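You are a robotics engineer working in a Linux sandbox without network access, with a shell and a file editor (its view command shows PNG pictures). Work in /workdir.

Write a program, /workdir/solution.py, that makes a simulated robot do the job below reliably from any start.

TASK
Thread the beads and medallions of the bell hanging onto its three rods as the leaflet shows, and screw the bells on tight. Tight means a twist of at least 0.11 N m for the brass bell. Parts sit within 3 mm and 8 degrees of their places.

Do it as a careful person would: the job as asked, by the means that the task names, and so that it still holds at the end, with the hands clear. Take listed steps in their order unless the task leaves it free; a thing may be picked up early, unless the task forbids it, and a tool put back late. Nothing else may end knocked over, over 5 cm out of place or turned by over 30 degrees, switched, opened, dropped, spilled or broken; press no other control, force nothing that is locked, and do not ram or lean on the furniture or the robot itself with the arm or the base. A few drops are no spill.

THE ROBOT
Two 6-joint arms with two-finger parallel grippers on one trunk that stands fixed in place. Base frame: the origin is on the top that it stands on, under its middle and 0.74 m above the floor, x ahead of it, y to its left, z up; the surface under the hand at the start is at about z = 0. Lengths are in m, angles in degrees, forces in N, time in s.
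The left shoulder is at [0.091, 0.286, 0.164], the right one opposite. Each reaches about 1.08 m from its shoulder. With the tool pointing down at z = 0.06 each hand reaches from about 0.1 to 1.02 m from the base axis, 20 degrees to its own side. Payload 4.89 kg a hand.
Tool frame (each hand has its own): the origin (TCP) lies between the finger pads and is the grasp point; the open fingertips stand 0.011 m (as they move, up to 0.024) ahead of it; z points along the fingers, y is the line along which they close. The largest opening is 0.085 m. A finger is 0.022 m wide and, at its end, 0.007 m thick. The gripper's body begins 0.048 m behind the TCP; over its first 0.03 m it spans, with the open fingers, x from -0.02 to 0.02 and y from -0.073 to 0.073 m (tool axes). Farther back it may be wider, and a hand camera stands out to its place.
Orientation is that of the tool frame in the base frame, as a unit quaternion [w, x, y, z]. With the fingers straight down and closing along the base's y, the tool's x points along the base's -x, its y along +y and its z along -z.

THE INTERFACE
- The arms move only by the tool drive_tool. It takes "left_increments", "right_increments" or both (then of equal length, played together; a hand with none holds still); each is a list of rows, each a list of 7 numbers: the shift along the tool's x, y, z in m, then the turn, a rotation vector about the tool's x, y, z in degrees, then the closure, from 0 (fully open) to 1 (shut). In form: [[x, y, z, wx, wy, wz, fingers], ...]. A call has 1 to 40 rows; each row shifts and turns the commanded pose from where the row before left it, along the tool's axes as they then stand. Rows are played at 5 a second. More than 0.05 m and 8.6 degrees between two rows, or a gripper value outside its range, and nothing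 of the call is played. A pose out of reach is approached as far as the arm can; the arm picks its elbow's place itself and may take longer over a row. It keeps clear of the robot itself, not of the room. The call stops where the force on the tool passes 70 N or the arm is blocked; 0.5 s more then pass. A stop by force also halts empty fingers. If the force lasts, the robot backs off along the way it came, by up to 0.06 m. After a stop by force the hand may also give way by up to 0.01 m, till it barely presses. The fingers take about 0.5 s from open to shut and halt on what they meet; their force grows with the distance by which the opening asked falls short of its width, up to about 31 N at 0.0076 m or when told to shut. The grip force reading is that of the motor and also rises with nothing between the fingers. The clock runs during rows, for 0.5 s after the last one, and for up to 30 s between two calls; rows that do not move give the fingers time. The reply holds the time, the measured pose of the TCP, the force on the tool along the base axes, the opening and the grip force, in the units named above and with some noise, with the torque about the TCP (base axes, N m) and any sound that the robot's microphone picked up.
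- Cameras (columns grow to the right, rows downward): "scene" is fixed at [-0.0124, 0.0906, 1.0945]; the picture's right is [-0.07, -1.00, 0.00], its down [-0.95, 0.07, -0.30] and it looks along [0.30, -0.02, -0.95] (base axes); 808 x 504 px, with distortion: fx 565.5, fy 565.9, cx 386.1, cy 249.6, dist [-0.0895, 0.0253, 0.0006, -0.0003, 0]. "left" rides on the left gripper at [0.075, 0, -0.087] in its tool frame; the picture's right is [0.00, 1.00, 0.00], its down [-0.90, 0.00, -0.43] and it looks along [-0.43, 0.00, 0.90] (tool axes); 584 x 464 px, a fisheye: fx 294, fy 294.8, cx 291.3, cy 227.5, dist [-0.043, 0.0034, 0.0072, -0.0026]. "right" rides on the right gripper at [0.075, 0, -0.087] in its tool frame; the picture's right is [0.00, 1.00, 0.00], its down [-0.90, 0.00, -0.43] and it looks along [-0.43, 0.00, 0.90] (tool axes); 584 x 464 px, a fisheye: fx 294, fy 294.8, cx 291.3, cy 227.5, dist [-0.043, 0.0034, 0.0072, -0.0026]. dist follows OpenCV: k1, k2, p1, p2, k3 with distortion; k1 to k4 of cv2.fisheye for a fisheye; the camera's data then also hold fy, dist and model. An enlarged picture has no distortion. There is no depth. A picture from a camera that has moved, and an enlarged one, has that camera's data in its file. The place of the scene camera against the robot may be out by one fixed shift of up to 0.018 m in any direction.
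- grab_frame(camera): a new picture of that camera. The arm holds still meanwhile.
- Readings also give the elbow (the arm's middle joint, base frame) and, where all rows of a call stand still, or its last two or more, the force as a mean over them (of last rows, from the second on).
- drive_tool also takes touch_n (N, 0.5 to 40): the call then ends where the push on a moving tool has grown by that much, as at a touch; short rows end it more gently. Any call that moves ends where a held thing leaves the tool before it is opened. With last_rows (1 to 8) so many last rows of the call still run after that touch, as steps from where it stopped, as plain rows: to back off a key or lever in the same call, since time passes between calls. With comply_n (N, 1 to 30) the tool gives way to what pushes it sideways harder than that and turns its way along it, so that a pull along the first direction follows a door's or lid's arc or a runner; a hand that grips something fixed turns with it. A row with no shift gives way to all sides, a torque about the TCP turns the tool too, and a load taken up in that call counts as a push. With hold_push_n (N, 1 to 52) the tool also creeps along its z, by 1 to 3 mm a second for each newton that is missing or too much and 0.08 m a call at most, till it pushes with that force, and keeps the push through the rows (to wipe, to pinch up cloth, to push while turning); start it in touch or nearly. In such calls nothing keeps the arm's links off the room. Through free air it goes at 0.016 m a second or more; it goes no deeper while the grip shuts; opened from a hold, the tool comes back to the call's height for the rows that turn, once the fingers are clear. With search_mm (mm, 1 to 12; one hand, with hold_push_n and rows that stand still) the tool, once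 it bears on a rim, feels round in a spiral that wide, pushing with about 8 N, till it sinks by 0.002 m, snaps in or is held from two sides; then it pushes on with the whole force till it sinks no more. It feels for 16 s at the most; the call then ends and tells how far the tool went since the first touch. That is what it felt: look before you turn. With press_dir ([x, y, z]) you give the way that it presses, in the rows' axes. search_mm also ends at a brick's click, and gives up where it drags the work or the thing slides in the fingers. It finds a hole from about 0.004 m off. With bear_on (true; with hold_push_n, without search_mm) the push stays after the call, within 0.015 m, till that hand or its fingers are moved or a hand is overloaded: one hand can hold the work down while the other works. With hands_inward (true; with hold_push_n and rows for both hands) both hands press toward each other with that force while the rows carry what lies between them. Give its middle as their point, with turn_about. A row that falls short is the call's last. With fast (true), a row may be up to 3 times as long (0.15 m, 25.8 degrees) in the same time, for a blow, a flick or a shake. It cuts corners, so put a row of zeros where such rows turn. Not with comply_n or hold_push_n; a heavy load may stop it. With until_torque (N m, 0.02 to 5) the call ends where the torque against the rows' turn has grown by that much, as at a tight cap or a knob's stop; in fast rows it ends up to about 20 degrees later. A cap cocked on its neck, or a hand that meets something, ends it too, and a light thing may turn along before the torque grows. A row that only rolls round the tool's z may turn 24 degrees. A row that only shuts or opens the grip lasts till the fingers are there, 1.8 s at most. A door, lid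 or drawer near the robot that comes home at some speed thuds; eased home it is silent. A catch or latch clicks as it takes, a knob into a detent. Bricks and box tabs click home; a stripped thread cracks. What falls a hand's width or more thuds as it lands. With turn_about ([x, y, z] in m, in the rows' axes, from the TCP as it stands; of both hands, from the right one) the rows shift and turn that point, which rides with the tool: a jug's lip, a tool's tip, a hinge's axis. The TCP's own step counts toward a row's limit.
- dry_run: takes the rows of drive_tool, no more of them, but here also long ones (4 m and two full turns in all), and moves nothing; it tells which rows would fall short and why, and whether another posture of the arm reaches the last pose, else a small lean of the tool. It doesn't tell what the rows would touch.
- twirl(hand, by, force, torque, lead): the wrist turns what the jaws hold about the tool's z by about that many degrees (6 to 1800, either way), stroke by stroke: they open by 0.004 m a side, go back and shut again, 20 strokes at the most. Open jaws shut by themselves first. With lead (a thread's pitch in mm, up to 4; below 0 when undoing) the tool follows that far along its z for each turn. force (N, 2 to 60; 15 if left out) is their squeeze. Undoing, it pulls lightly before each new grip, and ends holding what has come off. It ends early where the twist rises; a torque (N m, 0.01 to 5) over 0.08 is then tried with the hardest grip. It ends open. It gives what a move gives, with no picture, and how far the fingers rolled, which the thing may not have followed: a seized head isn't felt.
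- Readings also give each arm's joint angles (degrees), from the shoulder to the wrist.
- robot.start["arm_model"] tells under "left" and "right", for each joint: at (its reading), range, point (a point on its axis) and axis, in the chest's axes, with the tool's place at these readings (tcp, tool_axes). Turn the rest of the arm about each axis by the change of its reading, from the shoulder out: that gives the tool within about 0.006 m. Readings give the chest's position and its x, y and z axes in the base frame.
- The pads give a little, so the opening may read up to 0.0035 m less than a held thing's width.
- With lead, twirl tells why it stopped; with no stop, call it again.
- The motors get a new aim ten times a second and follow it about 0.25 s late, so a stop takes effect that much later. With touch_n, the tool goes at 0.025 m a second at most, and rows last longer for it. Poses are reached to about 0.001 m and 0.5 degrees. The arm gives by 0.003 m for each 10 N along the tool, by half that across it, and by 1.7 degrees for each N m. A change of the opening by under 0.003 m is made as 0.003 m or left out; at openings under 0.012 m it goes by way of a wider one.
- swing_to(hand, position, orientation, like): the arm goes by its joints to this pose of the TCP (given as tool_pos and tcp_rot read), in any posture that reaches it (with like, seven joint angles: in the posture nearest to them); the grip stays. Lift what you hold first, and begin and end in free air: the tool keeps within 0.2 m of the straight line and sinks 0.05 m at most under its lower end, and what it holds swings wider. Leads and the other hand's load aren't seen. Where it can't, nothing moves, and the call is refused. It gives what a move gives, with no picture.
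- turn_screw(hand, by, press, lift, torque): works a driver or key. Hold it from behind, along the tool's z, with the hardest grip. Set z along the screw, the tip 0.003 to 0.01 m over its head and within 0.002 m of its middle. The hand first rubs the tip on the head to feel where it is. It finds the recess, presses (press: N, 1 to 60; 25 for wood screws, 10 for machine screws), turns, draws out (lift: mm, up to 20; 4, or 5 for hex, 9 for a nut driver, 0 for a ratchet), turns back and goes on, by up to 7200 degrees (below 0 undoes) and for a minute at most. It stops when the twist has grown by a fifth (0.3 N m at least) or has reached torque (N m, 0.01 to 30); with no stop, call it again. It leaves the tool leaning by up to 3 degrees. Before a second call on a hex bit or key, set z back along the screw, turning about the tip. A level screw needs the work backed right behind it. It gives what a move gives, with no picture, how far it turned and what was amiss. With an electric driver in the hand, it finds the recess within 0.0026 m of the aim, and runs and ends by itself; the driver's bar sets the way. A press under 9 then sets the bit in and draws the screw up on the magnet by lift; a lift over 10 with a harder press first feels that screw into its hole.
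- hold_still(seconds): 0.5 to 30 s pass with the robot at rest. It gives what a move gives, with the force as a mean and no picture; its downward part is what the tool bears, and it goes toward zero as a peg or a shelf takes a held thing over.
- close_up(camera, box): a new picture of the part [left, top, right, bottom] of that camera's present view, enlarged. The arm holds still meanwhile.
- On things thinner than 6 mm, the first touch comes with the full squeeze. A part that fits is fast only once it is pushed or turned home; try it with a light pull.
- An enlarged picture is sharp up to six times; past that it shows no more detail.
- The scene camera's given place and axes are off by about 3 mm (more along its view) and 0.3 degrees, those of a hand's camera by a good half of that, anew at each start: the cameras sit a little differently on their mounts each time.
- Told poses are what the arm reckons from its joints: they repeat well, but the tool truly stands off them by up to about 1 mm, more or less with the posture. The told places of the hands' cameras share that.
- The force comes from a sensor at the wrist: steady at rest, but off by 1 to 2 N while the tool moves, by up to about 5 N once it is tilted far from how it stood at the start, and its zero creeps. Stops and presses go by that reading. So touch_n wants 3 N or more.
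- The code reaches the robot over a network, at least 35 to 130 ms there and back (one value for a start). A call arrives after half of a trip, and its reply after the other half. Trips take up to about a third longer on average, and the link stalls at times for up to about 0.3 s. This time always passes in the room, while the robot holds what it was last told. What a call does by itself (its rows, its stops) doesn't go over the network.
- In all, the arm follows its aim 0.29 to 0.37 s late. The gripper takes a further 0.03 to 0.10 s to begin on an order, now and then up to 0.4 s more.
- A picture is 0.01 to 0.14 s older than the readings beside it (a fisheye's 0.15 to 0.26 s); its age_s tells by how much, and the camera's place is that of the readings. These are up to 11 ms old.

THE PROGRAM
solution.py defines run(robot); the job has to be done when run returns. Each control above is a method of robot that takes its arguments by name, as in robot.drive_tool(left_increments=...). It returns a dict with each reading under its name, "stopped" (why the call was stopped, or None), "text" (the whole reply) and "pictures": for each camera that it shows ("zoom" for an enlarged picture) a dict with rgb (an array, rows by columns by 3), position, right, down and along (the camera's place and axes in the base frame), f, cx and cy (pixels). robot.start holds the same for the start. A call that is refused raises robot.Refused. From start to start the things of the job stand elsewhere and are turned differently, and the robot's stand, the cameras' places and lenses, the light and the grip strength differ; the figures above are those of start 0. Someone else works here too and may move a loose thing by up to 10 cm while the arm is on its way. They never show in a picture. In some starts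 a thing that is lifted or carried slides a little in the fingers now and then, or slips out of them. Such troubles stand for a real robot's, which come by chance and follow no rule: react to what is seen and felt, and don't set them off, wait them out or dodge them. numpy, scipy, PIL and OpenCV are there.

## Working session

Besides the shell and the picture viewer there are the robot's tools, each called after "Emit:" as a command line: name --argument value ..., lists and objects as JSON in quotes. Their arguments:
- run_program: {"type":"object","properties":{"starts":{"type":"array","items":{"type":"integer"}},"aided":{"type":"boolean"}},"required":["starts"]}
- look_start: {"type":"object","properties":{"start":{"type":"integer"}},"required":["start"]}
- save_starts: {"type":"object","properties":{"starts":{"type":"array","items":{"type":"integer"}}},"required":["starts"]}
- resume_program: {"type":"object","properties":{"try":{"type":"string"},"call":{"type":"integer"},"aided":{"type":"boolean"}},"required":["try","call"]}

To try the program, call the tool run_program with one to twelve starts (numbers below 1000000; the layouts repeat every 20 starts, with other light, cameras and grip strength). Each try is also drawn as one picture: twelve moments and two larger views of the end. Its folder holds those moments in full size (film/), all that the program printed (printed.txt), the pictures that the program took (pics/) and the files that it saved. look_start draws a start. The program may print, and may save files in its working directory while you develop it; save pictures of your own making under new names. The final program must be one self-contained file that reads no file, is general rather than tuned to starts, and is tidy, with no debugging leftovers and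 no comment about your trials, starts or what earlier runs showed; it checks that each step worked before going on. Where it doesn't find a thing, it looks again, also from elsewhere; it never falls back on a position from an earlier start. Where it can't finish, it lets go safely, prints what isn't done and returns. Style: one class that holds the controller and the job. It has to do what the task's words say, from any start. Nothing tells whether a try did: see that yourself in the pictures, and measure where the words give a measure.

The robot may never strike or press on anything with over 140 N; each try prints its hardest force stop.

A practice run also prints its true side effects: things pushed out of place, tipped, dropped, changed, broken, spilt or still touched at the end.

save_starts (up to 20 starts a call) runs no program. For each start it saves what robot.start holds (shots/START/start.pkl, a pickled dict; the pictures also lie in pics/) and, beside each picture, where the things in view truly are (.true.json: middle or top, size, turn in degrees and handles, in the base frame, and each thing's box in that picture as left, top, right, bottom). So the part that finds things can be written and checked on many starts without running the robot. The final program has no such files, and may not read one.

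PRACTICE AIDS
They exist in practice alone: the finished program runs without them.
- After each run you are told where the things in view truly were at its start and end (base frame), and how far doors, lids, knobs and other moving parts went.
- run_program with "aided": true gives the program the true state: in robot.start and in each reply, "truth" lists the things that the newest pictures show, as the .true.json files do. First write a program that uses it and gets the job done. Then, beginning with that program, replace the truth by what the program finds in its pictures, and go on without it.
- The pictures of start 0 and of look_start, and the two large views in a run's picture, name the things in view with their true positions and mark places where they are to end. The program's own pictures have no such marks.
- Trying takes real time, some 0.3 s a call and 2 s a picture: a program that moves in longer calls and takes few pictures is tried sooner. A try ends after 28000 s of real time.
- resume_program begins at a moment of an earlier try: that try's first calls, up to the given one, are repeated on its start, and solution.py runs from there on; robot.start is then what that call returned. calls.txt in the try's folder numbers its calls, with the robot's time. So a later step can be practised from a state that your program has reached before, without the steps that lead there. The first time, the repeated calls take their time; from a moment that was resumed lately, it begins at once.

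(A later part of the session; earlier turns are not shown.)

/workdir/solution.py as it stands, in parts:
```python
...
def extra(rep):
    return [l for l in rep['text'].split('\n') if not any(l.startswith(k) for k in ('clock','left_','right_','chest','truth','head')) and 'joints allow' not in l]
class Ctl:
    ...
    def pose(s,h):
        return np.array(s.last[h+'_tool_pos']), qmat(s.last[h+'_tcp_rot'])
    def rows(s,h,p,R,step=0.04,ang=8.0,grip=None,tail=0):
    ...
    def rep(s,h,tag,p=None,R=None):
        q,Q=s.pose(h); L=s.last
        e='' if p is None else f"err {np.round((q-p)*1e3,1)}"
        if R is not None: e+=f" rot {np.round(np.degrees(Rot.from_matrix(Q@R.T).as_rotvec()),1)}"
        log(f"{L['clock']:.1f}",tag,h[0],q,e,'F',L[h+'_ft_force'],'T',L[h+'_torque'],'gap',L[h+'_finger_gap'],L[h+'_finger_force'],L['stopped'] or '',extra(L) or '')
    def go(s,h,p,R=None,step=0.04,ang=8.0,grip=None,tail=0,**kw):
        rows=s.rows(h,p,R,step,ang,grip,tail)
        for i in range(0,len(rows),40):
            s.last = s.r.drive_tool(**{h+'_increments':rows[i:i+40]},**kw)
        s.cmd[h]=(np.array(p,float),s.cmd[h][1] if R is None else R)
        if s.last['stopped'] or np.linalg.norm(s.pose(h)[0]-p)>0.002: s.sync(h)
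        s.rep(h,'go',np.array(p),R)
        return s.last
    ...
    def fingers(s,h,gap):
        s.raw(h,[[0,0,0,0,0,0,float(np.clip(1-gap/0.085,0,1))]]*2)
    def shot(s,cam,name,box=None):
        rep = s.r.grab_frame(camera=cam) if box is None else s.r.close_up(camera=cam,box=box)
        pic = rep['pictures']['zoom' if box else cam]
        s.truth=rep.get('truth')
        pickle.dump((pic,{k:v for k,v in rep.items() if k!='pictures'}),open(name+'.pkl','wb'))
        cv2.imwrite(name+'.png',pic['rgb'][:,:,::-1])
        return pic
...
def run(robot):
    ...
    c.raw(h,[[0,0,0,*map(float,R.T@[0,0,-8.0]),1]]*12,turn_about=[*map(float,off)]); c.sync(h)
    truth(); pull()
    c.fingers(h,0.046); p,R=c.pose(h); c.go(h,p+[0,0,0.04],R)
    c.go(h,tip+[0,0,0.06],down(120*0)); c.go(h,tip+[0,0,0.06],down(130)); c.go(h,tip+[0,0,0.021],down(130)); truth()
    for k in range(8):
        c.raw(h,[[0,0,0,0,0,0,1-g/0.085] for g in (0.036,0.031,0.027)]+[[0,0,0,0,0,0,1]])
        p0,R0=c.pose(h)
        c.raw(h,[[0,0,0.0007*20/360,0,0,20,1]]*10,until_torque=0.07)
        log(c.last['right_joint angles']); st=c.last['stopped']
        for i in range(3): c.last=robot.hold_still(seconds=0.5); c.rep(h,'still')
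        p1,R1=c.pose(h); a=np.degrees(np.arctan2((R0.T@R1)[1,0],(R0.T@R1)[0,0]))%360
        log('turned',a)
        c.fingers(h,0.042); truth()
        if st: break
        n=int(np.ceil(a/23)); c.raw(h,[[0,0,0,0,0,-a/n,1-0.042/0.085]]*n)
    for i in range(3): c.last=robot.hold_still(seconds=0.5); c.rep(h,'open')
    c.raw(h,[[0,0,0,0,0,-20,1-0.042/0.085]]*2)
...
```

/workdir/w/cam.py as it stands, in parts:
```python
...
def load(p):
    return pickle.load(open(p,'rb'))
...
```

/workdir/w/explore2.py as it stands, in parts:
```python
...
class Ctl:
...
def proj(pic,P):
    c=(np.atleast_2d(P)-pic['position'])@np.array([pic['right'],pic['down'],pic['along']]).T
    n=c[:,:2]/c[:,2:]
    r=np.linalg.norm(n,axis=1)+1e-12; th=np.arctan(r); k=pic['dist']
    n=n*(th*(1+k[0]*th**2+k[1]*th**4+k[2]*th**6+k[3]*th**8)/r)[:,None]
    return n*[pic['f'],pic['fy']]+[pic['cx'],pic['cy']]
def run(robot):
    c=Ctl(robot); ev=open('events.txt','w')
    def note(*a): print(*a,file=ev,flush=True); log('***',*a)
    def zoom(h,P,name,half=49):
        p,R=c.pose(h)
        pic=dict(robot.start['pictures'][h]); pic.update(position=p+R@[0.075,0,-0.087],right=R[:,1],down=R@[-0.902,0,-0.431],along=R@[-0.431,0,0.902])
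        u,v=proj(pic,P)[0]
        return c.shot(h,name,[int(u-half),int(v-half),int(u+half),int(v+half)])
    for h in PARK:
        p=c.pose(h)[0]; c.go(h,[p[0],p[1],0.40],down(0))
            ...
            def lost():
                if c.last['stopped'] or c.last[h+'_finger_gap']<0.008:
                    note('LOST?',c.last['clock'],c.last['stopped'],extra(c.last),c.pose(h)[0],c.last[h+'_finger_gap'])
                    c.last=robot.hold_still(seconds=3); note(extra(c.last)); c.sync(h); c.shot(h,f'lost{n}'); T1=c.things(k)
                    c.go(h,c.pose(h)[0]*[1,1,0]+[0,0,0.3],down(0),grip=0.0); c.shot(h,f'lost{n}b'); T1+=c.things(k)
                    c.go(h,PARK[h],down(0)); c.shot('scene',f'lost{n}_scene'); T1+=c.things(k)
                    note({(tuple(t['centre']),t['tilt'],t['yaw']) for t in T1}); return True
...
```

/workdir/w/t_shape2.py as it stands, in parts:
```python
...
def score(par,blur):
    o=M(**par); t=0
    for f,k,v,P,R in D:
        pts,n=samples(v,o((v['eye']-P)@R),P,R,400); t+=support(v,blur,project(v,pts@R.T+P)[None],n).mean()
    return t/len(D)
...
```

View /workdir/start0/pics/000_scene.png

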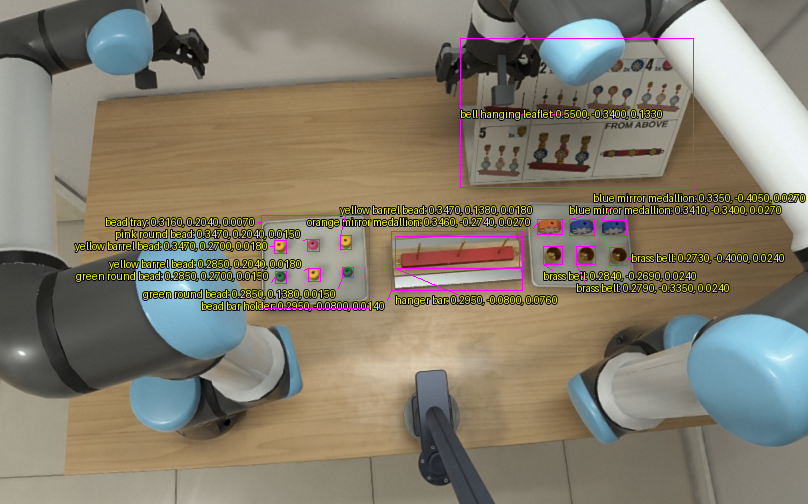

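```bash
cd /workdir && cat > w/main.py <<'EOF'
"""Threads the beads and medallions of a bell hanging onto its three rods and screws the bells on.

Lengths are in m and angles in degrees; the shapes of the parts and the spreads of a fit are in mm.
A part's z axis is its bore; a medallion's y axis stands on its faces.
"""
from types import SimpleNamespace

import cv2
import numpy as np
from scipy.optimize import least_squares
from scipy.spatial.transform import Rotation

MM = 1e-3
UPRIGHT = np.eye(3)
X, Y, UP = UPRIGHT

TRAY_FLOOR = 0.005
BAR_TOP = 0.039
TIP_HEIGHT = 0.135
ROD_SPACING = 0.080
THREAD_PITCH = 0.0007
TIGHT = 0.20             # N m; 0.11 is the least allowed
STROKE = 260             # roll of the wrist in one screwing stroke

FULL_OPENING = 0.085
PALM = 0.043             # room for a rod behind the TCP
CARRY_HEIGHT = 0.23      # clears the rods
SAFE_HEIGHT = 0.36       # clears the leaflet too
FAR = 0.39               # beyond this x the hand travels at the safe height
PARK = {'left': np.array([0.45, 0.30, 0.62]), 'right': np.array([0.45, -0.30, 0.62])}
LOOKOUTS = [np.array([x, y, z]) for x, z in ((0.33, 0.30), (0.55, SAFE_HEIGHT))
            for y in (-0.09, 0.17, -0.35, 0.45, -0.62)]


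# ---------------------------------------------------------------- geometry

def turn(vector):
    return Rotation.from_rotvec(vector, degrees=True).as_matrix()


def turn_of(R):
    return Rotation.from_matrix(R).as_rotvec(degrees=True)


def spin(yaw):
    return turn(yaw * UP)


def down(yaw, lean=0):
    """The tool pointing down, turned by yaw, its fingers swung toward the camera's side by lean."""
    return spin(yaw) @ np.diag([-1.0, 1.0, -1.0]) @ turn(lean * Y)


def bearing(vector):
    return np.degrees(np.arctan2(vector[1], vector[0]))


def yaw_of(R):
    return bearing(R[:, 1]) - 90


def wrap(angle, period=360):
    return (angle + period / 2) % period - period / 2


def at_height(p, z):
    return np.array([p[0], p[1], z])


def apart(a, b):
    """Distance as seen from above."""
    return np.linalg.norm((a - b)[..., :2], axis=-1)


# ---------------------------------------------------------------- shapes
# An outline is a function that gives the line segments seen from an eye, in the thing's own axes.

def ring(radius, z):
    angles = np.linspace(0, 2 * np.pi, 41)
    return np.c_[radius * np.cos(angles), radius * np.sin(angles), np.full(41, z)] * MM


def lathed(profile):
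    return np.vstack([ring(radius, z)[:-1] for radius, z in profile])


def ring_lines(radius, z, slope, eye):
    """The visible part of a ring on a surface whose normal rises by slope."""
    points = ring(radius, z)
    normals = ring(1 / MM, 0) * np.cos(np.radians(slope)) + UP * np.sin(np.radians(slope))
    sight = eye - points
    facing = (sight * normals).sum(1) > 0.12 * np.linalg.norm(sight, axis=1)
    return np.stack([points[:-1], points[1:]], 1)[facing[:-1]]


def silhouette(points, eye):
    along = points.mean(0) - eye
    along /= np.linalg.norm(along)
    across = np.cross(along, UPRIGHT[np.argmin(abs(along))])
    rays = points - eye
    flat = np.c_[rays @ across, rays @ np.cross(along, across)] / (rays @ along)[:, None]
    hull = points[cv2.convexHull(np.float32(flat * 1e3), returnPoints=False)[:, 0]]
    return np.stack([hull, np.roll(hull, -1, 0)], 1)


def bore_lines(half, eye):
    return [ring_lines(radius, side * z, side * 90, eye)
            for side in (1, -1) for radius, z in ((3.5, half), (2.5, half - 1))]


def round_outline(eye):
    ball = lathed((10.95 * np.cos(a), 10.85 * np.sin(a)) for a in np.linspace(-1.19, 1.19, 13))
    band = [ring_lines(11, side, 5 * side, eye) for side in (1, -1)]
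    return np.vstack([silhouette(ball, eye), *band, *bore_lines(10.05, eye)])


def barrel_outline(eye):
    barrel = lathed([(3.5, -13), (10.45, -11), (11, -5), (11, 5), (10.45, 11), (3.5, 13)])
    bands = [ring_lines(11, z, 0, eye) for z in (-5.9, -4, 4, 5.9)]
    return np.vstack([silhouette(barrel, eye), *bands, ring_lines(10.45, 11, 0, eye), *bore_lines(13, eye)])


def medallion_outline(eye):
    angles = np.radians(22.5 + 45 * np.arange(9))
    corners = np.c_[np.cos(angles), np.zeros(9), np.sin(angles)] * 23.7 * MM
    a, b, face = corners[:-1], corners[1:], 7.9 * MM * Y
    facing = ((eye - (a + b) / 2) * (a + b)).sum(1) > 0
    rims = [np.stack([a + side * face, b + side * face], 1)[facing | (side * eye[1] > face[1])]
            for side in (1, -1)]
    creases = np.stack([a - face, a + face], 1)[facing | np.roll(facing, 1)]
    return np.vstack([creases, *rims, *bore_lines(21.9, eye)])


def bell_outline(eye):
    skirt = lathed([(15.66, 18), (14.8, 0), (13.56, -5.6)])
    clapper = lathed([(1.5, 15.1), (3.4, 12.9), (3.4, 10.2)])
    inside = np.vstack([ring_lines(10, -7.4, 90, eye), silhouette(clapper, eye), ring_lines(1.5, 15.1, 90, eye)])
    points = inside[:, 0]
    in_mouth = points + (eye - points) * ((18 * MM - points[:, 2]) / (eye[2] - points[:, 2]))[:, None]
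    seen = (apart(in_mouth, 0) < 14.4 * MM) & (eye[2] > 18 * MM)
    rim = [ring_lines(15.66, 18, 0, eye), ring_lines(14.44, 18, 90, eye)]
    return np.vstack([silhouette(skirt, eye), *rim, inside[seen]])


def rod_outline(bare):
    """The outline of a rod's top, with so many mm bare; the origin is its tip."""
    def outline(eye):
        sides = silhouette(lathed([(0.92, 0), (2, -1.6), (2, -bare)]), eye)
        lines = [sides[sides[:, :, 2].max(1) > (0.1 - bare) * MM], ring_lines(0.92, 0, 90, eye)]
        if bare > 10.4:
            lines.append(ring_lines(2, -10.4, 0, eye))
        return np.vstack(lines)
    return outline


# ---------------------------------------------------------------- the kit
# half: half the length of the bore; width: between the fingers; behind: from the middle to the TCP;
# colour: hue, span of hue and least saturation.

ROUND_BEAD = dict(outline=round_outline, half=0.010, radius=0.011, width=0.0225, behind=0.017, flat=False)
BARREL_BEAD = dict(outline=barrel_outline, half=0.013, radius=0.012, width=0.0225, behind=0.015, flat=False)
MEDALLION = dict(outline=medallion_outline, half=0.022, radius=0.016, width=0.016, behind=0.022, flat=True)
BRASS_BELL = dict(outline=bell_outline, half=0.018, radius=0.016, width=0.0305, behind=0.021, flat=False)
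GREEN = SimpleNamespace(name='green bead', colour=(135, 45, 0.25), **ROUND_BEAD)
PINK = SimpleNamespace(name='pink bead', colour=(340, 17, 0.33), **ROUND_BEAD)
YELLOW = SimpleNamespace(name='yellow bead', colour=(47, 11, 0.55), **BARREL_BEAD)
BLUE = SimpleNamespace(name='blue medallion', colour=(222, 30, 0.35), **MEDALLION)
ORANGE = SimpleNamespace(name='orange medallion', colour=(19, 8, 0.62), **MEDALLION)
BELL = SimpleNamespace(name='bell', colour=(37, 15, 0.62), **BRASS_BELL)
KINDS = (GREEN, PINK, YELLOW, BLUE, ORANGE, BELL)
BAR_COLOUR = (3, 10, 0.5)
WOOD = np.array([1, 0.815, 0.59])

# The leaflet's layers from the bar up, each from the left rod to the right one.
LEAFLET = ((GREEN, YELLOW, GREEN), (BLUE, ORANGE, BLUE), (YELLOW, PINK, YELLOW), (BELL, BELL, BELL))
ROD_NAMES = ('left', 'middle', 'right')


def stack_top(stack):
    return BAR_TOP + sum(2 * kind.half for kind in stack)


def seat(tip, stack):
    """Where the middle of the stack's last part belongs."""
    return at_height(tip, stack_top(stack) - stack[-1].half)


# ---------------------------------------------------------------- pictures

def make_view(picture, mount=np.zeros(6), gain=1.0):
    """A picture with its camera, corrected by the mount's error (mm and degrees, camera axes)."""
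    axes = np.array([picture['right'], picture['down'], picture['along']], float)
    return SimpleNamespace(
        picture=picture, rgb=picture['rgb'], gain=gain, edges={},
        eye=np.array(picture['position']) + mount[:3] * MM @ axes, axes=turn(mount[3:]) @ axes,
        f=np.array([picture['f'], picture.get('fy', picture['f'])]), c=np.array([picture['cx'], picture['cy']]),
        fisheye=picture['dist'] if picture.get('model') == 'fisheye' else None)


def project(view, points):
    local = (points - view.eye) @ view.axes.T
    flat = local[..., :2] / np.maximum(local[..., 2:], 1e-3)
    if view.fisheye is not None:
        radius = np.linalg.norm(flat, axis=-1, keepdims=True) + 1e-12
        angle = np.arctan(radius)
        flat = flat * angle * np.polyval([*view.fisheye[::-1], 1], angle ** 2) / radius
    return flat * view.f + view.c


def along_sight(view, point, z):
    """Where the line of sight through a point meets a height."""
    ray = point - view.eye
    return view.eye + ray * (z - view.eye[2]) / ray[2]


def hsv(rgb):
    return cv2.split(cv2.cvtColor(np.float32(rgb) / 255, cv2.COLOR_RGB2HSV))


def white_balance(rgb):
    """The gains that give the table its wooden colour."""
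    hue, saturation, value = hsv(rgb)
    wood = (hue > 15) & (hue < 55) & (saturation > 0.25) & (saturation < 0.65) & (value > 0.3) & (value < 0.97)
    if wood.mean() < 0.03:
        return np.ones(3)
    gain = WOOD / np.median(rgb[wood], 0)
    return gain / gain[1]


def colour_mask(rgb, colour):
    hue, saturation, value = hsv(rgb)
    return np.uint8((abs(wrap(hue - colour[0])) < colour[1]) & (saturation > colour[2]) & (value > 0.08))


def colour_map(view, colour, z, gaps):
    """Where a colour lies on a level plane, in cells of 2 mm, and the places of these cells."""
    span = np.arange(-0.36, 0.36, 0.002)
    x, y = np.meshgrid(view.eye[0] + span, view.eye[1] + span, indexing='ij')
    places = np.dstack([x, y, np.full_like(x, z)])
    image = cv2.remap(view.rgb, np.float32(project(view, places)), None, cv2.INTER_LINEAR)
    mask = colour_mask(image * view.gain, colour)
    return cv2.morphologyEx(mask, cv2.MORPH_CLOSE, np.ones((gaps, gaps))), places


def spots_of(view, kind):
    """Places where a patch has the colour and size of such a part, the likeliest first."""
    mask, places = colour_map(view, kind.colour, TRAY_FLOOR + kind.half, gaps=3)
    inner, outer = (cv2.GaussianBlur(np.float32(mask), (0, 0), k * kind.radius / 0.002) for k in (0.6, 1.8))
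    strength = inner - outer
    peaks = (strength == cv2.dilate(strength, np.ones((13, 13)))) & (strength > 0.1)
    return places[peaks][np.argsort(-strength[peaks])]


def tips_by_bar(view):
    """The rods' tips, roughly, from the red bar; None if the whole bar is not in view."""
    mask, places = colour_map(view, BAR_COLOUR, BAR_TOP, gaps=7)
    mask = cv2.morphologyEx(mask, cv2.MORPH_OPEN, np.ones((3, 3)))
    for contour in cv2.findContours(mask, cv2.RETR_EXTERNAL, cv2.CHAIN_APPROX_NONE)[0]:
        middle, size, angle = cv2.minAreaRect(np.float32(places[contour[:, 0, 1], contour[:, 0, 0], :2]))
        if 0.2 < max(size) < 0.24 and min(size) < 0.05:
            along = spin((angle + 90 * (size[1] > size[0])) % 180) @ X
            return at_height(middle, TIP_HEIGHT) + np.outer([1, 0, -1], along) * ROD_SPACING
    return None


def edge_field(view, blur):
    """The picture's edges as vectors at twice their angle, so that their sign doesn't matter."""
    if blur not in view.edges:
        image = np.float32(view.rgb)
        level = cv2.GaussianBlur(image, (0, 0), 2 * blur + 6) + 25
        image = cv2.GaussianBlur(image, (0, 0), blur)
        gx, gy = (cv2.Sobel(image, cv2.CV_32F, *order, scale=blur * 2.5 / 8) / level for order in ((1, 0), (0, 1)))
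        view.edges[blur] = np.dstack([(gx * gx - gy * gy).mean(2), (2 * gx * gy).mean(2)])
    return view.edges[blur]


def outline_samples(view, outline, p, R, count=240):
    """Evenly spread points of an outline, and the edge field's direction to expect at each."""
    lines = outline((view.eye - p) @ R)
    ends = project(view, lines @ R.T + p)
    along = ends[:, 1] - ends[:, 0]
    length = np.linalg.norm(along, axis=1) + 1e-9
    total = np.cumsum(length)
    at = (np.arange(count) + 0.5) / count * total[-1]
    i = np.searchsorted(total, at)
    share = ((total[i] - at) / length[i])[:, None]
    angle = 2 * np.arctan2(along[i, 1], along[i, 0])
    return lines[i, 0] * share + lines[i, 1] * (1 - share), -np.c_[np.cos(angle), np.sin(angle)]


def edge_support(view, blur, pixels, directions):
    """For each set of pixels, from 0 to 1, how well edges run through them."""
    field = cv2.remap(edge_field(view, blur), np.float32(pixels), None, cv2.INTER_LINEAR)
    strength = np.sqrt(np.maximum((field * directions).sum(-1), 0))
    return (strength / (strength + 0.06)).mean(1)


def fit(view, outline, p, R, shifts, turns=(), blurs=(5, 2.5, 1.2)):
    """Lays an outline on the picture's edges, from coarse to fine, and gives its pose and score.

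    shifts and turns are the ways in which the pose may differ, each as long as its likely error.
    """
    ways = np.array([[*shift, 0, 0, 0] for shift in shifts] + [[0, 0, 0, *axis] for axis in turns], float)
    count = len(ways)
    rng = np.random.default_rng(0)

    def pose(x):
        change = x @ ways
        return p + change[:3] * MM, turn(change[3:]) @ R

    def pixels(x):
        q, Q = pose(x)
        return project(view, points @ Q.T + q)

    x, spread = np.zeros(count), np.eye(count)
    for blur in blurs:
        points, directions = outline_samples(view, outline, *pose(x))
        start = pixels(x)
        slope = np.array([(pixels(x + 0.01 * way) - start).ravel() * 100 for way in np.eye(count)])
        if blur != blurs[0]:
            stiffness = slope @ slope.T / len(points) / (1.5 * blur) ** 2 + 2 * np.eye(count)
            spread = np.linalg.cholesky(np.linalg.inv(stiffness)).T
        best = np.zeros(count)
        for size in (750 * count if blur == blurs[0] else 400, 300, 200, 200, 200, 200):
            steps = np.vstack([best, best + rng.standard_normal((size - 1, count)) @ spread])
            merit = edge_support(view, blur, start + (steps @ slope).reshape(size, -1, 2), directions)
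            elite = steps[np.argsort(0.004 * ((x + steps) ** 2).sum(1) - merit)[:size // 10]]
            best = elite[0]
            scatter = (elite - best).T @ (elite - best) / len(elite)
            spread = 0.8 * np.linalg.cholesky(scatter + 1e-8 * np.eye(count)).T
        x = x + best
    q, Q = pose(x)
    points, directions = outline_samples(view, outline, q, Q)
    return SimpleNamespace(p=q, R=Q, score=edge_support(view, blurs[-1], pixels(x)[None], directions)[0])


def fit_part(view, kind, p, R, shifts, turns=()):
    """Fits a part, and tells which share of it has its kind's colour."""
    part = fit(view, kind.outline, p, R, shifts, turns)
    points, _ = outline_samples(view, kind.outline, part.p, part.R)
    inside = np.zeros(view.rgb.shape[:2], np.uint8)
    cv2.fillConvexPoly(inside, cv2.convexHull(np.int32(project(view, points @ part.R.T + part.p))), 1)
    part.kind = kind
    part.share = (colour_mask(view.rgb * view.gain, kind.colour) & inside).sum() / max(inside.sum(), 1)
    return part


def convincing(part, score=0.55):
    return part.score > score and part.share > 0.45


def recognise(view, kind, spot):
    """The part of this kind that rests near a spot, or None."""
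    best = None
    for yaw in (90, 60, 120, 30, 150, 0) if kind.flat else (0,):
        part = fit_part(view, kind, spot, spin(yaw), [6 * X, 6 * Y], [10 * UP] if kind.flat else [])
        if convincing(part) and (best is None or part.score > best.score):
            best = part
    return best


def sight_tip(view, tip, stack, spread):
    """Fits a rod's tip; where little of the rod is bare, the part under the tip leads the way."""
    level = [spread * X, spread * Y]
    if stack_top(stack) < TIP_HEIGHT - 0.02:
        return fit(view, rod_outline(20), tip, UPRIGHT, level)
    top = fit(view, stack[-1].outline, seat(tip, stack), UPRIGHT, level)
    top.p = at_height(top.p, TIP_HEIGHT)
    if stack[-1] is not BELL:
        top.p = fit(view, rod_outline(4), top.p, UPRIGHT, [0.4 * X, 0.4 * Y], blurs=(2.5, 1.2)).p
    return top


def adjust(sightings, tips):
    """The camera's mount and the tips that best explain sightings (picture, rod, pixel), and the misses."""
    def moved(x):
        return tips + np.c_[x[6:].reshape(3, 2), np.zeros(3)] * MM

    def misses(x):
        for picture, rod, pixel in sightings:
            view = make_view(picture, x[:6])
            ray = np.r_[(pixel - view.c) / view.f, 1] @ view.axes
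            yield (along_sight(view, view.eye + ray, TIP_HEIGHT) - moved(x)[rod])[:2] / MM

    def errors(x):
        spacing = (apart(moved(x)[1:], moved(x)[:-1]) - ROD_SPACING) / MM
        return np.r_[np.ravel(list(misses(x))) / 0.2, x[:3] / 2, x[3:6] / 0.2, spacing / 0.2]

    x = least_squares(errors, np.zeros(12), loss='soft_l1').x
    return x[:6], moved(x), np.linalg.norm(list(misses(x)), axis=1)


class BellHanging:
    """Builds the hanging with one hand at a time, while the other is parked."""

    def __init__(self, robot):
        self.robot = robot
        self.reading = robot.start
        self.at_rest = True
        self.closure = 0.0
        self.held = None                 # the part in the fingers, with its pose in tool axes
        self.loose = []                  # the parts seen lying about
        self.tips = None
        self.stacks = [[], [], []]
        self.tight = set()
        self.arms = {}
        for self.hand in PARK:
            self.aim = p, R = self.pose()
            lens = make_view(robot.start['pictures'][self.hand])
            lens.eye, lens.axes = (lens.eye - p) @ R, lens.axes @ R
            base = np.array(robot.start['arm_model'][self.hand]['point'][0])
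            self.arms[self.hand] = SimpleNamespace(lens=lens, base=base, mount=np.zeros(6), gain=None)

    # ------------------------------------------------------------ moving

    @property
    def arm(self):
        return self.arms[self.hand]

    def sense(self, name):
        return self.reading[f'{self.hand}_{name}']

    def pose(self):
        w, x, y, z = self.sense('tcp_rot')
        return np.array(self.sense('tool_pos')), Rotation.from_quat([x, y, z, w]).as_matrix()

    def drive(self, rows, **options):
        """Plays rows and tells whether they ran to their end."""
        self.at_rest = False
        rows = np.array(rows, float).tolist()
        for first in range(0, len(rows), 40):
            self.reading = self.robot.drive_tool(**{f'{self.hand}_increments': rows[first:first + 40]}, **options)
            if self.reading['stopped']:
                self.aim = self.pose()
                return False
        return True

    def rest(self, seconds=0.5):
        self.reading = self.robot.hold_still(seconds=seconds)
        self.at_rest = True

    def easy_yaw(self, p):
        """The yaw at which the wrist stands in the middle of its range."""
        return bearing(p - self.arm.base) + 20 * np.sign(self.arm.base[1])

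    def rows(self, start, end, step, angle=8.0):
        """Rows along a straight line that turn the way round which the wrist allows."""
        yaw0, yaw1 = (self.easy_yaw(p) + wrap(yaw_of(R) - self.easy_yaw(p)) for p, R in (start, end))
        level = spin(-yaw0) @ start[1]
        tilt = turn_of(spin(-yaw1) @ end[1] @ level.T)
        shift = end[0] - start[0]
        count = int(max(np.linalg.norm(shift) / step, (abs(yaw1 - yaw0) + np.linalg.norm(tilt)) / angle)) + 1
        frames = [spin(yaw0 + t * (yaw1 - yaw0)) @ turn(t * tilt) @ level for t in np.linspace(0, 1, count + 1)]
        return [[*(shift / count @ a), *turn_of(a.T @ b), self.closure] for a, b in zip(frames, frames[1:])]

    def move(self, p, R=None, step=0.04, **options):
        """Goes straight to a pose and tells whether the tool got there."""
        R = self.aim[1] if R is None else R
        ran = self.drive(self.rows(self.aim, (p, R), step), **options)
        q, Q = self.pose()
        miss = turn_of(Q @ R.T)
        arrived = ran and np.linalg.norm(q - p) < 0.003 and np.linalg.norm(miss) < 3
        self.aim = (p + 0.4 * (q - p), turn(0.4 * miss) @ R) if arrived else (q, Q)
        return arrived

    def route(self, p, R):
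        """The poses by which to go up, across and down to a pose."""
        here, facing = self.aim
        if apart(p, here) < 0.015 and np.linalg.norm(turn_of(R @ facing.T)) < 10:
            return [(p, R)]
        height = CARRY_HEIGHT if max(here[0], p[0]) < FAR else SAFE_HEIGHT
        rise = [(at_height(here, height), facing)] if here[2] < height - 0.003 else []
        cross = [(at_height(p, height), R)] if p[2] < height - 0.003 else []
        return rise + cross + [(p, R)]

    def travel(self, p, R):
        """Goes to a pose clear of the things on the table and tells whether the tool got there."""
        for pose in self.route(p, R):
            arrived = self.move(*pose) or self.move(*pose)
            if np.linalg.norm(self.pose()[0] - pose[0]) > 0.03:
                return False
        return arrived

    def reaches(self, p, R):
        poses = [self.aim, *self.route(p, R)]
        rows = [row for leg in zip(poses, poses[1:]) for row in self.rows(*leg, step=1, angle=45)]
        reply = self.robot.dry_run(**{f'{self.hand}_increments': np.array(rows).tolist()})
        return 'short' not in reply['text']

    def roll(self, angle, lead=0.0, **options):
        """Turns the tool clockwise about its own axis, following a thread, and tells whether it ran freely."""
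        count = int(abs(angle) / 20.5) + 1
        free = self.drive([[0, 0, lead * angle / 360 / count, 0, 0, angle / count, self.closure]] * count, **options)
        self.aim = self.pose()
        return free

    def set_opening(self, gap):
        """Sets the fingers' opening for the rows to come."""
        self.closure = 1 - gap / FULL_OPENING

    def release(self, gap):
        self.set_opening(gap)
        self.drive([[0, 0, 0, 0, 0, 0, self.closure]] * 2)
        self.held = None

    def grip(self, width):
        """Shuts the fingers gently and tells whether they hold something that wide."""
        self.closure = 1.0
        closures = [1 - (width + margin) / FULL_OPENING for margin in (0.008, 0.004, 0, -0.004)]
        self.drive([[0, 0, 0, 0, 0, 0, closure] for closure in (*closures, 1)])
        return self.grips(width)

    def grips(self, width):
        return abs(self.sense('finger_gap') - width) < 0.004

    def park(self):
        self.closure = 0.0 if self.pose()[0][2] > CARRY_HEIGHT - 0.01 else self.closure
        if not self.travel(PARK[self.hand], down(0)):
            raise RuntimeError(f'the {self.hand} hand does not get out of the way')

    def use(self, hand):
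        if hand != self.hand:
            self.park()
            self.hand, self.closure = hand, 0.0
            self.aim = self.pose()

    @staticmethod
    def hand_for(p):
        return 'left' if p[1] > -0.08 else 'right'

    # ------------------------------------------------------------ looking

    def look(self):
        if not self.at_rest:
            self.rest()
        picture = self.robot.grab_frame(camera=self.hand)['pictures'][self.hand]
        if self.arm.gain is None:
            self.arm.gain = white_balance(picture['rgb'])
        return make_view(picture, self.arm.mount, self.arm.gain)

    def zoom(self, point, radius):
        """An enlarged view of what lies within radius of a point."""
        if self.arm.gain is None:
            self.look()
        if not self.at_rest:
            self.rest()
        p, R = self.pose()
        lens, local = self.arm.lens, (point - p) @ R
        half = int(np.clip(lens.f[0] * radius / np.linalg.norm(local - lens.eye), 49, 150))
        middle = np.clip(project(lens, local), half, np.array(lens.rgb.shape[1::-1]) - half).astype(int)
        reply = self.robot.close_up(camera=self.hand, box=np.r_[middle - half, middle + half].tolist())
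        return make_view(reply['pictures']['zoom'], self.arm.mount, self.arm.gain)

    def look_from(self, place):
        if not self.held:
            self.use(self.hand_for(place))
            self.set_opening(FULL_OPENING)
        self.travel(place, down(0))
        return self.look()

    @staticmethod
    def lookouts_near(point):
        above = np.array([max(point[0], 0.33), point[1], 0.30 if point[0] < FAR else SAFE_HEIGHT])
        return [above, *sorted(LOOKOUTS, key=lambda place: apart(place, point))]

    def find_rods(self):
        for place in LOOKOUTS if self.tips is None else self.lookouts_near(self.tips[1]):
            tips = tips_by_bar(self.look_from(place))
            if tips is not None and self.measure_rods(tips):
                return
        raise RuntimeError('the bar with its rods is not found')

    def measure_rods(self, tips):
        """Sights the tips from three sides, which also shows how the hand's camera sits on its mount."""
        shots = []
        for yaw in (0, 50, -50):
            self.travel(at_height(tips[1], CARRY_HEIGHT if self.held or self.tight else 0.205), down(yaw))
            shots += [(self.zoom(tip - 0.01 * UP, 0.025).picture, rod) for rod, tip in enumerate(tips)]
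        mount = self.arm.mount
        for spread in (4, 1):
            sightings = []
            for picture, rod in shots:
                view = make_view(picture, mount)
                tip = sight_tip(view, tips[rod], self.stacks[rod], spread)
                if tip.score > 0.5:
                    sightings.append((picture, rod, project(view, tip.p)))
            if len(sightings) < 6:
                return False
            mount, tips, misses = adjust(sightings, tips)
        if np.median(misses) > 0.5:
            return False
        self.arm.mount, self.tips = mount, tips
        return True

    def bar_yaw(self):
        return bearing(self.tips[0] - self.tips[2])

    def survey(self, place, kinds):
        """Notes the loose parts of these kinds that can be seen from a place."""
        view = self.look_from(place)
        threaded = [seat(tip, stack[:n + 1]) for tip, stack in zip(self.tips, self.stacks) for n in range(len(stack))]
        for kind in kinds:
            wanted = sum(layer.count(kind) for layer in LEAFLET) - sum(stack.count(kind) for stack in self.stacks)
            for spot in spots_of(view, kind)[:wanted + 4]:
                if sum(part.kind is kind for part in self.loose) >= wanted:
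                    break
                known = threaded + [part.p for part in self.loose]
                if any(apart(along_sight(view, p, spot[2]), spot) < 0.018 for p in known):
                    continue
                part = recognise(self.zoom(spot, 0.045), kind, spot)
                if part:
                    self.loose.append(part)

    def find(self, kind, near):
        """A loose part of this kind; if none is known, the table is searched outward from near."""
        for place in (None, *self.lookouts_near(near)):
            if place is not None:
                self.survey(place, [kind])
            parts = [part for part in self.loose if part.kind is kind]
            if parts:
                part = min(parts, key=lambda part: apart(part.p, near))
                self.loose = [other for other in self.loose if other is not part]
                return part
        raise RuntimeError(f'no {kind.name} is found')

    def view_stack(self, rod):
        """A slanting view of a rod from the robot's side."""
        facing = self.bar_yaw() - 90
        self.travel(at_height(self.tips[rod] - 0.04 * spin(facing) @ X, CARRY_HEIGHT), down(facing))
        return self.zoom(at_height(self.tips[rod], 0.1), 0.075)

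    def on_rod(self, view, rod, stack):
        """The stack's last part as it sits on the rod, or None if it is not in its place."""
        kind, place = stack[-1], seat(self.tips[rod], stack)
        turns = [5 * UP] if kind.flat else []
        part = fit_part(view, kind, place, spin(self.bar_yaw()), [0.7 * X, 0.7 * Y, 2 * UP], turns)
        return part if convincing(part, 0.42) and np.linalg.norm(part.p - place) < 0.006 else None

    # ------------------------------------------------------------ picking

    def grip_pose(self, part):
        """The least leaning pose of the tool that reaches a part, or None."""
        if part.kind.flat:
            yaws = sorted(yaw_of(part.R) + np.array([0, 180]), key=lambda yaw: abs(wrap(yaw - 90)))
            ways = [(yaw, lean) for lean in (0, 15, 25) for yaw in yaws]
        else:
            ways = [(0, 0)] + [(bearing(part.p - self.arm.base), lean) for lean in (10, 15, 20, 25, 30)]
        for yaw, lean in ways:
            R = down(yaw, lean)
            p = part.p - part.kind.behind * R[:, 2] + 0.002 * bool(lean) * UP
            if self.reaches(p, R):
                return p, R
        return None

    def look_closely(self, part):
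        """Hovers over a part and gives it as seen from there, or None if it is gone or out of reach."""
        kind = part.kind
        for _ in range(3):
            pose = self.grip_pose(part)
            if pose is None:
                return None
            self.set_opening(kind.width + 0.017)
            self.travel(pose[0] + 0.07 * UP, pose[1])
            seen = fit_part(self.zoom(part.p, 0.04), kind, part.p, part.R, [3 * X, 3 * Y], [4 * UP] if kind.flat else [])
            if not convincing(seen):
                return None
            if apart(seen.p, part.p) < 0.005:
                return seen
            part = seen
        return None

    def pick(self, part):
        """Lifts a loose part and tells whether it is in the fingers."""
        self.use(self.hand_for(part.p))
        part = self.look_closely(part)
        pose = part and self.grip_pose(part)
        if not pose:
            return False
        p, R = pose
        width = part.kind.width
        self.travel(p + 0.035 * UP, R)
        if self.move(p, R, step=0.005, touch_n=8) and self.grip(width):
            p, R = self.pose()
            self.held = SimpleNamespace(kind=part.kind, width=width, source=(p, R),
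                                        p=(part.p - p) @ R * [1, 0, 1], R=R.T @ spin(yaw_of(R)))
        else:
            self.release(width + 0.017)
        self.move(at_height(p, CARRY_HEIGHT))
        return self.holding()

    def holding(self):
        return self.held is not None and self.grips(self.held.width)

    # ------------------------------------------------------------ threading

    def carrying_pose(self, foot, yaw):
        """The tool's pose that sets the held part upright with its bore's lower end at foot."""
        R = spin(yaw) @ self.held.R.T
        return foot + self.held.kind.half * UP - R @ self.held.p, R

    def threading_yaws(self, rod):
        """The yaws at which the held part can go onto a rod, the handiest first."""
        if self.held.kind.flat:
            now = yaw_of(self.aim[1] @ self.held.R)
            yaws = sorted(self.bar_yaw() + np.array([0, 180]), key=lambda yaw: abs(wrap(yaw - now)))
        else:
            yaws = self.bar_yaw() - 90 + np.array([0, 25, -25])
        return [yaw for yaw in yaws if self.reaches(*self.carrying_pose(self.tips[rod] - 0.02 * UP, yaw))]

    def measure_held(self):
        """Measures how the part now sits in the fingers and tells whether that worked."""
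        held = self.held
        self.rest()
        p, R = self.pose()
        middle = p + R @ held.p
        part = fit_part(self.zoom(middle, 0.03), held.kind, middle, R @ held.R,
                        [1.5 * R[:, 0], 0.4 * R[:, 1], 4 * UP], [3 * R[:, 1], 0.5 * R[:, 0]])
        if convincing(part):
            held.p, held.R = (part.p - p) @ R, R.T @ part.R
        return convincing(part)

    def hover(self, rod, yaw):
        """Holds the part above and beside the tip, measures both, and tells whether both were seen."""
        p, R = self.carrying_pose(self.tips[rod] + 0.035 * UP, yaw)
        self.travel(p - 0.02 * at_height(R[:, 0], 0), R)
        if not (self.holding() and self.measure_held()):
            return False
        tip = sight_tip(self.zoom(self.tips[rod] - 0.008 * UP, 0.025), self.tips[rod], self.stacks[rod], 1.5)
        if tip.score < 0.5 or apart(tip.p, self.tips[rod]) > 0.004:
            self.find_rods()
            return False
        self.tips[rod] = tip.p
        return True

    def lower_onto(self, rod, yaw):
        """Lowers the held part over the tip and tells whether the rod went in."""
        kind, tip = self.held.kind, self.tips[rod]
        self.move(*self.carrying_pose(tip + 0.012 * UP, yaw))
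        p, R = self.carrying_pose(at_height(tip, stack_top(self.stacks[rod]) - 0.001), yaw)
        self.move(at_height(p, max(p[2], TIP_HEIGHT - PALM)), R, step=0.005, touch_n=6 if kind is BELL else 12)
        p, R = self.pose()
        foot = (p + R @ self.held.p)[2] - kind.half
        if foot < TIP_HEIGHT - (0.0012 if kind is BELL else 0.004):
            return True
        self.move(p + 0.02 * UP)
        return False

    def thread(self, rod):
        """Puts the held part onto a rod and lets go; ends early, with open fingers, if the part is lost."""
        for attempt in range(6):
            if not self.holding():
                self.rest(2)
                break
            yaws = self.threading_yaws(rod)
            if not yaws:
                raise RuntimeError(f'the {ROD_NAMES[rod]} rod is out of reach')
            yaw = yaws[attempt // 2 % len(yaws)]
            if self.hover(rod, yaw) and self.lower_onto(rod, yaw):
                if self.held.kind is BELL:
                    self.catch_thread()
                break
        else:
            raise RuntimeError(f'the {self.held.kind.name} does not go onto the {ROD_NAMES[rod]} rod')
        self.release(self.held.width + 0.017)

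    def catch_thread(self):
        """Gives the bell its first quarter turn, so that it stays on the rod by itself."""
        twist = -8 * UP @ self.pose()[1]
        self.drive([[0, 0, 0, *twist, self.closure]] * 12, turn_about=self.held.p.tolist())
        self.aim = self.pose()

    def add(self, kind, rod):
        """Brings a part of this kind onto a rod and makes sure that it sits there."""
        stack = self.stacks[rod] + [kind]
        near = self.tips[rod]
        for _ in range(8):
            part = self.find(kind, near)
            near = part.p
            self.pick(part)
            if self.held:
                self.thread(rod)
                if self.on_rod(self.view_stack(rod), rod, stack):
                    self.stacks[rod] = stack
                    return
            self.loose = [other for other in self.loose if other.kind is not kind]
        raise RuntimeError(f'the {kind.name} does not get onto the {ROD_NAMES[rod]} rod')

    def medallion_skew(self, rod):
        """By how much a rod's medallion is turned out of line with the bar."""
        for _ in range(2):
            part = self.on_rod(self.view_stack(rod), rod, self.stacks[rod][:2])
            if part:
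                return wrap(yaw_of(part.R) - self.bar_yaw(), 180)
            self.find_rods()
        raise RuntimeError(f'the medallion on the {ROD_NAMES[rod]} rod is not seen')

    def align_medallion(self, rod):
        """Turns a medallion in line with the bar by its edges."""
        width = 2 * MEDALLION['half']
        for _ in range(3):
            skew = self.medallion_skew(rod)
            if abs(skew) < 3:
                return
            p = seat(self.tips[rod], self.stacks[rod][:2]) + 0.018 * UP
            self.set_opening(width + 0.012)
            self.travel(p + 0.06 * UP, down(self.bar_yaw() - 90 + skew))
            if self.move(p, step=0.005, touch_n=8) and self.grip(width):
                self.move(p, down(self.bar_yaw() - 90))
            self.release(width + 0.012)

    # ------------------------------------------------------------ screwing

    def twist(self):
        """The torque with which the bell resists, measured at rest."""
        self.rest()
        return self.sense('torque')[2]

    def tighten(self):
        """Turns on in small steps and tells whether the measured twist reached its mark."""
        idle = self.twist()
        twist = turned = 0
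        if self.grip(BELL.width):
            while twist < TIGHT and turned < 120:
                step = np.clip((TIGHT - twist) / 0.012, 3, 12)
                self.roll(step)
                turned += step
                twist = self.twist() - idle
        self.release(BELL.width + 0.012)
        return twist >= TIGHT

    def run_down(self, rod):
        """Screws a bell down stroke by stroke and tells whether it ended tight."""
        p = seat(self.tips[rod], self.stacks[rod]) + (BELL.behind + 0.002) * UP
        start = self.easy_yaw(p) + STROKE / 2
        self.set_opening(BELL.width + 0.015)
        self.travel(at_height(p, CARRY_HEIGHT), down(start))
        if not (self.move(p + 0.03 * UP) and self.move(p, step=0.005, touch_n=8)):
            return False
        for _ in range(12):
            if not self.grip(BELL.width):
                self.release(BELL.width + 0.015)
                return False
            free = self.roll(STROKE, THREAD_PITCH, until_torque=0.07)
            self.release(BELL.width + 0.012)
            self.roll(-((start - yaw_of(self.aim[1]) + 30) % 360 - 30))
            if not free:
                if self.tighten():
                    return True
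                self.roll(-((start - yaw_of(self.aim[1]) + 30) % 360 - 30))
        return False

    def screw_on(self, rod):
        for _ in range(3):
            if self.run_down(rod):
                self.tight.add(rod)
                return
            self.find_rods()
        raise RuntimeError(f'the bell on the {ROD_NAMES[rod]} rod does not get tight')

    # ------------------------------------------------------------ the job

    def prepare(self):
        """Finds the rods with both hands' cameras and takes stock of the parts on either side."""
        for self.hand in PARK:
            self.aim = self.pose()
            self.park()
        self.find_rods()
        for hand, side in (('right', -1), ('left', 1)):
            self.use(hand)
            if not self.arm.mount.any() and not self.measure_rods(self.tips):
                self.find_rods()
            self.survey(np.array([0.33, self.tips[1][1] + 0.27 * side, 0.30]), KINDS)

    def build(self):
        self.prepare()
        for layer in LEAFLET:
            for rod, kind in enumerate(layer):
                self.add(kind, rod)
                if kind is BELL:
                    self.screw_on(rod)
                elif len(self.stacks[rod]) > 1:
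                    self.align_medallion(rod)
        for rod in range(3):
            skew = self.medallion_skew(rod)
            if abs(skew) > 8:
                print(f'Not done: the medallion on the {ROD_NAMES[rod]} rod is turned by {skew:.0f} degrees.')

    def withdraw(self):
        """Puts back what is still held and takes the hand away."""
        if self.holding():
            p, R = self.held.source
            self.travel(p + 0.03 * UP, R)
            self.move(p, step=0.005, touch_n=6)
            self.release(self.held.width + 0.017)
        self.travel(PARK[self.hand], down(0))

    def report(self):
        for rod, name in enumerate(ROD_NAMES):
            for layer in LEAFLET[len(self.stacks[rod]):]:
                print(f'Not done: the {layer[rod].name} is not on the {name} rod.')
            if rod not in self.tight:
                print(f'Not done: no bell is tight on the {name} rod.')

    def run(self):
        try:
            self.build()
        except (RuntimeError, self.robot.Refused) as trouble:
            print(f'Stopped: {trouble}.')
        self.withdraw()
        self.report()


def run(robot):
    BellHanging(robot).run()
EOF
cat > w/dev.py <<'EOF'


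# ======== development only: logging ========
import pickle, time, traceback
np.set_printoptions(precision=4, suppress=True, linewidth=220)
_LOG = open('log.txt', 'w'); _EV = open('events.txt', 'w'); _S = SimpleNamespace(n=0, clock=0, job=None)
def _log(*a): print(f'{_S.clock:6.1f}', *a, file=_LOG, flush=True)
def _note(*a): print(f'{_S.clock:6.1f}', *a, file=_EV, flush=True); _log('***', *a)
def _extra(rep): return [l for l in rep['text'].split('\n') if not any(l.startswith(k) for k in ('clock','left_','right_','chest','truth','head')) and 'joints allow' not in l]
class _Spy:
    def __init__(s, r): s._r = r; s.start = r.start; s.Refused = r.Refused
    def __getattr__(s, name):
        def call(**kw):
            rep = getattr(s._r, name)(**kw); h = _S.job.hand if _S.job else 'left'
            _S.clock = rep.get('clock', _S.clock)
            if rep.get('pictures') and name in ('close_up', 'grab_frame'):
                _S.n += 1
                for pic in rep['pictures'].values():
                    pic['n'] = _S.n; pic['truth'] = rep.get('truth')
                    d = dict(pic); d['rgb'] = cv2.imencode('.png', pic['rgb'])[1]; d['mount'] = _S.job.arm.mount; d['gain'] = _S.job.arm.gain; d['hand'] = h
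                    pickle.dump(d, open(f'v{_S.n:03d}.pkl', 'wb'))
                _log(name, 'pic', _S.n)
            elif name == 'dry_run': _log(name, 'short' in rep['text'] and rep['text'][:200])
            else:
                _log(name, h[0], len(kw.get(h + '_increments', [])), {k: v for k, v in kw.items() if 'incr' not in k}, rep[h + '_tool_pos'], 'J6', rep[h + '_joint angles'][-1], 'F', rep[h + '_ft_force'], 'T', rep[h + '_torque'], 'gap', rep[h + '_finger_gap'], (rep['stopped'] or '')[:110], _extra(rep) if not rep['stopped'] and _extra(rep) else '')
                ex = [l for l in _extra(rep) if 'sound' in l or 'hear' in l or 'left the' in l]
                if ex: _note('HEARD', ex)
            return rep
        return call
_fit = fit; _FITS = []
def fit(view, outline, p, R, *a, **k):
    r = _fit(view, outline, p, R, *a, **k)
    pts, _ = outline_samples(view, outline, r.p, r.R, 160)
    _FITS.append((view.picture.get('n'), outline.__name__, round(float(r.score), 2), project(view, pts @ r.R.T + r.p).astype(np.float32)))
    _log('  fit', view.picture.get('n'), outline.__name__, r.p, 'd', np.round((r.p - p) * 1e3, 1), 'rot', np.round(turn_of(r.R @ R.T), 1), 'score', round(r.score, 2))
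    return r
_fit_part = fit_part
def fit_part(view, kind, *a, **k):
    r = _fit_part(view, kind, *a, **k); _log('     ', kind.name, 'share', round(r.share, 2)); return r
def _short(v):
    if isinstance(v, SimpleNamespace):
        if hasattr(v, 'name'): return v.name
        if hasattr(v, 'rgb'): return f"pic{v.picture.get('n')}"
        if hasattr(v, 'score'): return f"<{getattr(getattr(v, 'kind', None), 'name', '')} {v.p} z{np.round(v.R[:, 2], 2)} yaw{yaw_of(v.R):.1f} s{v.score:.2f} c{getattr(v, 'share', 0):.2f}>"
    if isinstance(v, (list, tuple)): return '[' + ','.join(_short(x) for x in v) + ']'
    if isinstance(v, np.ndarray): return f'R(yaw {yaw_of(v):.0f} z {np.round(v[:, 2], 2)})' if v.shape == (3, 3) and abs(np.linalg.det(v) - 1) < 0.01 else str(v).replace('\n', '')
    if isinstance(v, float): return f'{v:.3f}'
    return str(v)
def _wrap(name):
    f = getattr(BellHanging, name)
    def g(self, *a, **k):
        _log('>', name, _short(a)); r = f(self, *a, **k)
        more = ''
        if name == 'measure_rods': more = f'{self.hand} mount {self.arm.mount} tips {_short(self.tips)}'
        if name == 'survey': more = _short(self.loose)
        if name == 'measure_held' and self.held: more = f'{self.held.p * 1e3} bore {self.held.R[:, 2]}'
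        if name == 'lower_onto' and self.held: more = f'tip {self.tips[a[0]]} F {self.sense("ft_force")} foot {(self.pose()[0] + self.pose()[1] @ self.held.p)[2] - self.held.kind.half:.4f}'
        _note(name, _short(a) if name in ('add', 'find', 'survey') else '', '->', _short(r), more); return r
    setattr(BellHanging, name, g)
for _n in 'measure_rods survey find look_closely pick measure_held hover lower_onto on_rod add medallion_skew tighten run_down twist'.split():
    if hasattr(BellHanging, _n): _wrap(_n)
def run(robot):
    job = BellHanging(_Spy(robot)); _S.job = job
    try: job.run()
    except Exception: _note(traceback.format_exc()); print(traceback.format_exc())
    pickle.dump(_FITS, open('fits.pkl', 'wb')); _note('end')
EOF
cat w/main.py w/dev.py > solution.py
python3 - <<'EOF'
import pickle,glob
s=pickle.load(open(sorted(glob.glob('/workdir/shots/*/start.pkl'))[0],'rb'))
print(s['arm_model']['left'].keys() if isinstance(s['arm_model']['left'],dict) else s['arm_model']['left'])
print(s['arm_model']['left'])
print({k:(v if k!='rgb' else v.shape) for k,v in s['pictures']['left'].items()})
EOF
grep -h "short" -r runs/010_start*/log.txt | head -3 | cut -c1-400
```

```text
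dict_keys(['at', 'range', 'point', 'axis', 'slides', 'tcp', 'tool_axes'])
{'at': [-13.11, 1.8, 0.0, 96.71, 98.49, 90.0, -13.12], 'range': [[-170.0, 170.0], [-95.0, 112.0], [0.0, 0.0], [2.0, 164.0], [-66.0, 273.0], [-170.0, 170.0], [-175.0, 175.0]], 'point': [[0.06, 0.42, 0.0], [0.0913, 0.2856, 0.0], [0.0913, 0.2856, 0.0], [0.0746, 0.4162, 0.4248], [0.4521, 0.5041, 0.3669], [0.4809, 0.3805, 0.3669], [0.5783, 0.4031, 0.2668]], 'axis': [[0.0, 0.0, -1.0], [-0.2268, 0.9739, 0.0], [0.0, 0.0, 0.0], [-0.2268, 0.9739, 0.0], [0.2268, -0.9739, 0.0], [0.9739, 0.2268, -0.0002], [0.0002, 0.0, 1.0]], 'slides': [False, False, False, False, False, False, False], 'tcp': [0.5783, 0.4031, 0.1248], 'tool_axes': [[-1.0, 0.0001, 0.0002], [0.0001, 1.0, 0.0], [-0.0002, 0.0, -1.0]]}
{'position': array([0.5031, 0.4028, 0.3761]), 'right': array([ 9.e-04,  1.e+00, -4.e-04]), 'down': array([ 9.029e-01, -6.000e-04,  4.298e-01]), 'along': array([ 4.298e-01, -8.000e-04, -9.029e-01]), 'f': 294.0, 'cx': 291.3, 'cy': 227.5, 'fy': 294.8, 'dist': array([-0.043 ,  0.0034,  0.0072, -0.0026]), 'model': 'fisheye', 'age_s': 0.22, 'rgb': (464, 584, 3)}
94.8 go l [ 0.2964 -0.2597  0.1013] err [0.1 0.2 9.3] rot [0.2 0.2 0. ] F [-0.1, -0.3, 0.2] T [0.04, -0.02, 0.04] gap 0.0224 31.8  ['left hand out of reach, approached as far as the arm can: row 15 (row 15: the arm would meet the other arm; short by 0.005 m and 0.0 degrees)']
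```

```bash
cd /workdir && python3 - <<'EOF'
import re
s=open('w/main.py').read()
s=s.replace('''            arrived = self.move(*pose) or self.move(*pose)
            if np.linalg.norm(self.pose()[0] - pose[0]) > 0.03:
                return False
        return arrived
''','''            arrived = self.move(*pose)
            if self.reading['stopped']:
                return False
        return arrived or self.move(p, R)
''')
s=s.replace('''        self.closure = 0.0 if self.pose()[0][2] > CARRY_HEIGHT - 0.01 else self.closure
''','')
s=s.replace('''        self.travel(p - 0.02 * at_height(R[:, 0], 0), R)
        if not (self.holding() and self.measure_held()):
''','''        if not (self.travel(p - 0.02 * at_height(R[:, 0], 0), R) and self.holding() and self.measure_held()):
''')
s=s.replace('''        self.travel(p + 0.035 * UP, R)
        if self.move(p, R, step=0.005, touch_n=8) and self.grip(width):''','''        if self.travel(p + 0.035 * UP, R) and self.move(p, R, step=0.005, touch_n=8) and self.grip(width):''')
open('w/main.py','w').write(s)
EOF
cat w/main.py w/dev.py > solution.py; python3 -c "import ast;ast.parse(open('/workdir/solution.py').read())"
```

```text
(no output)
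```

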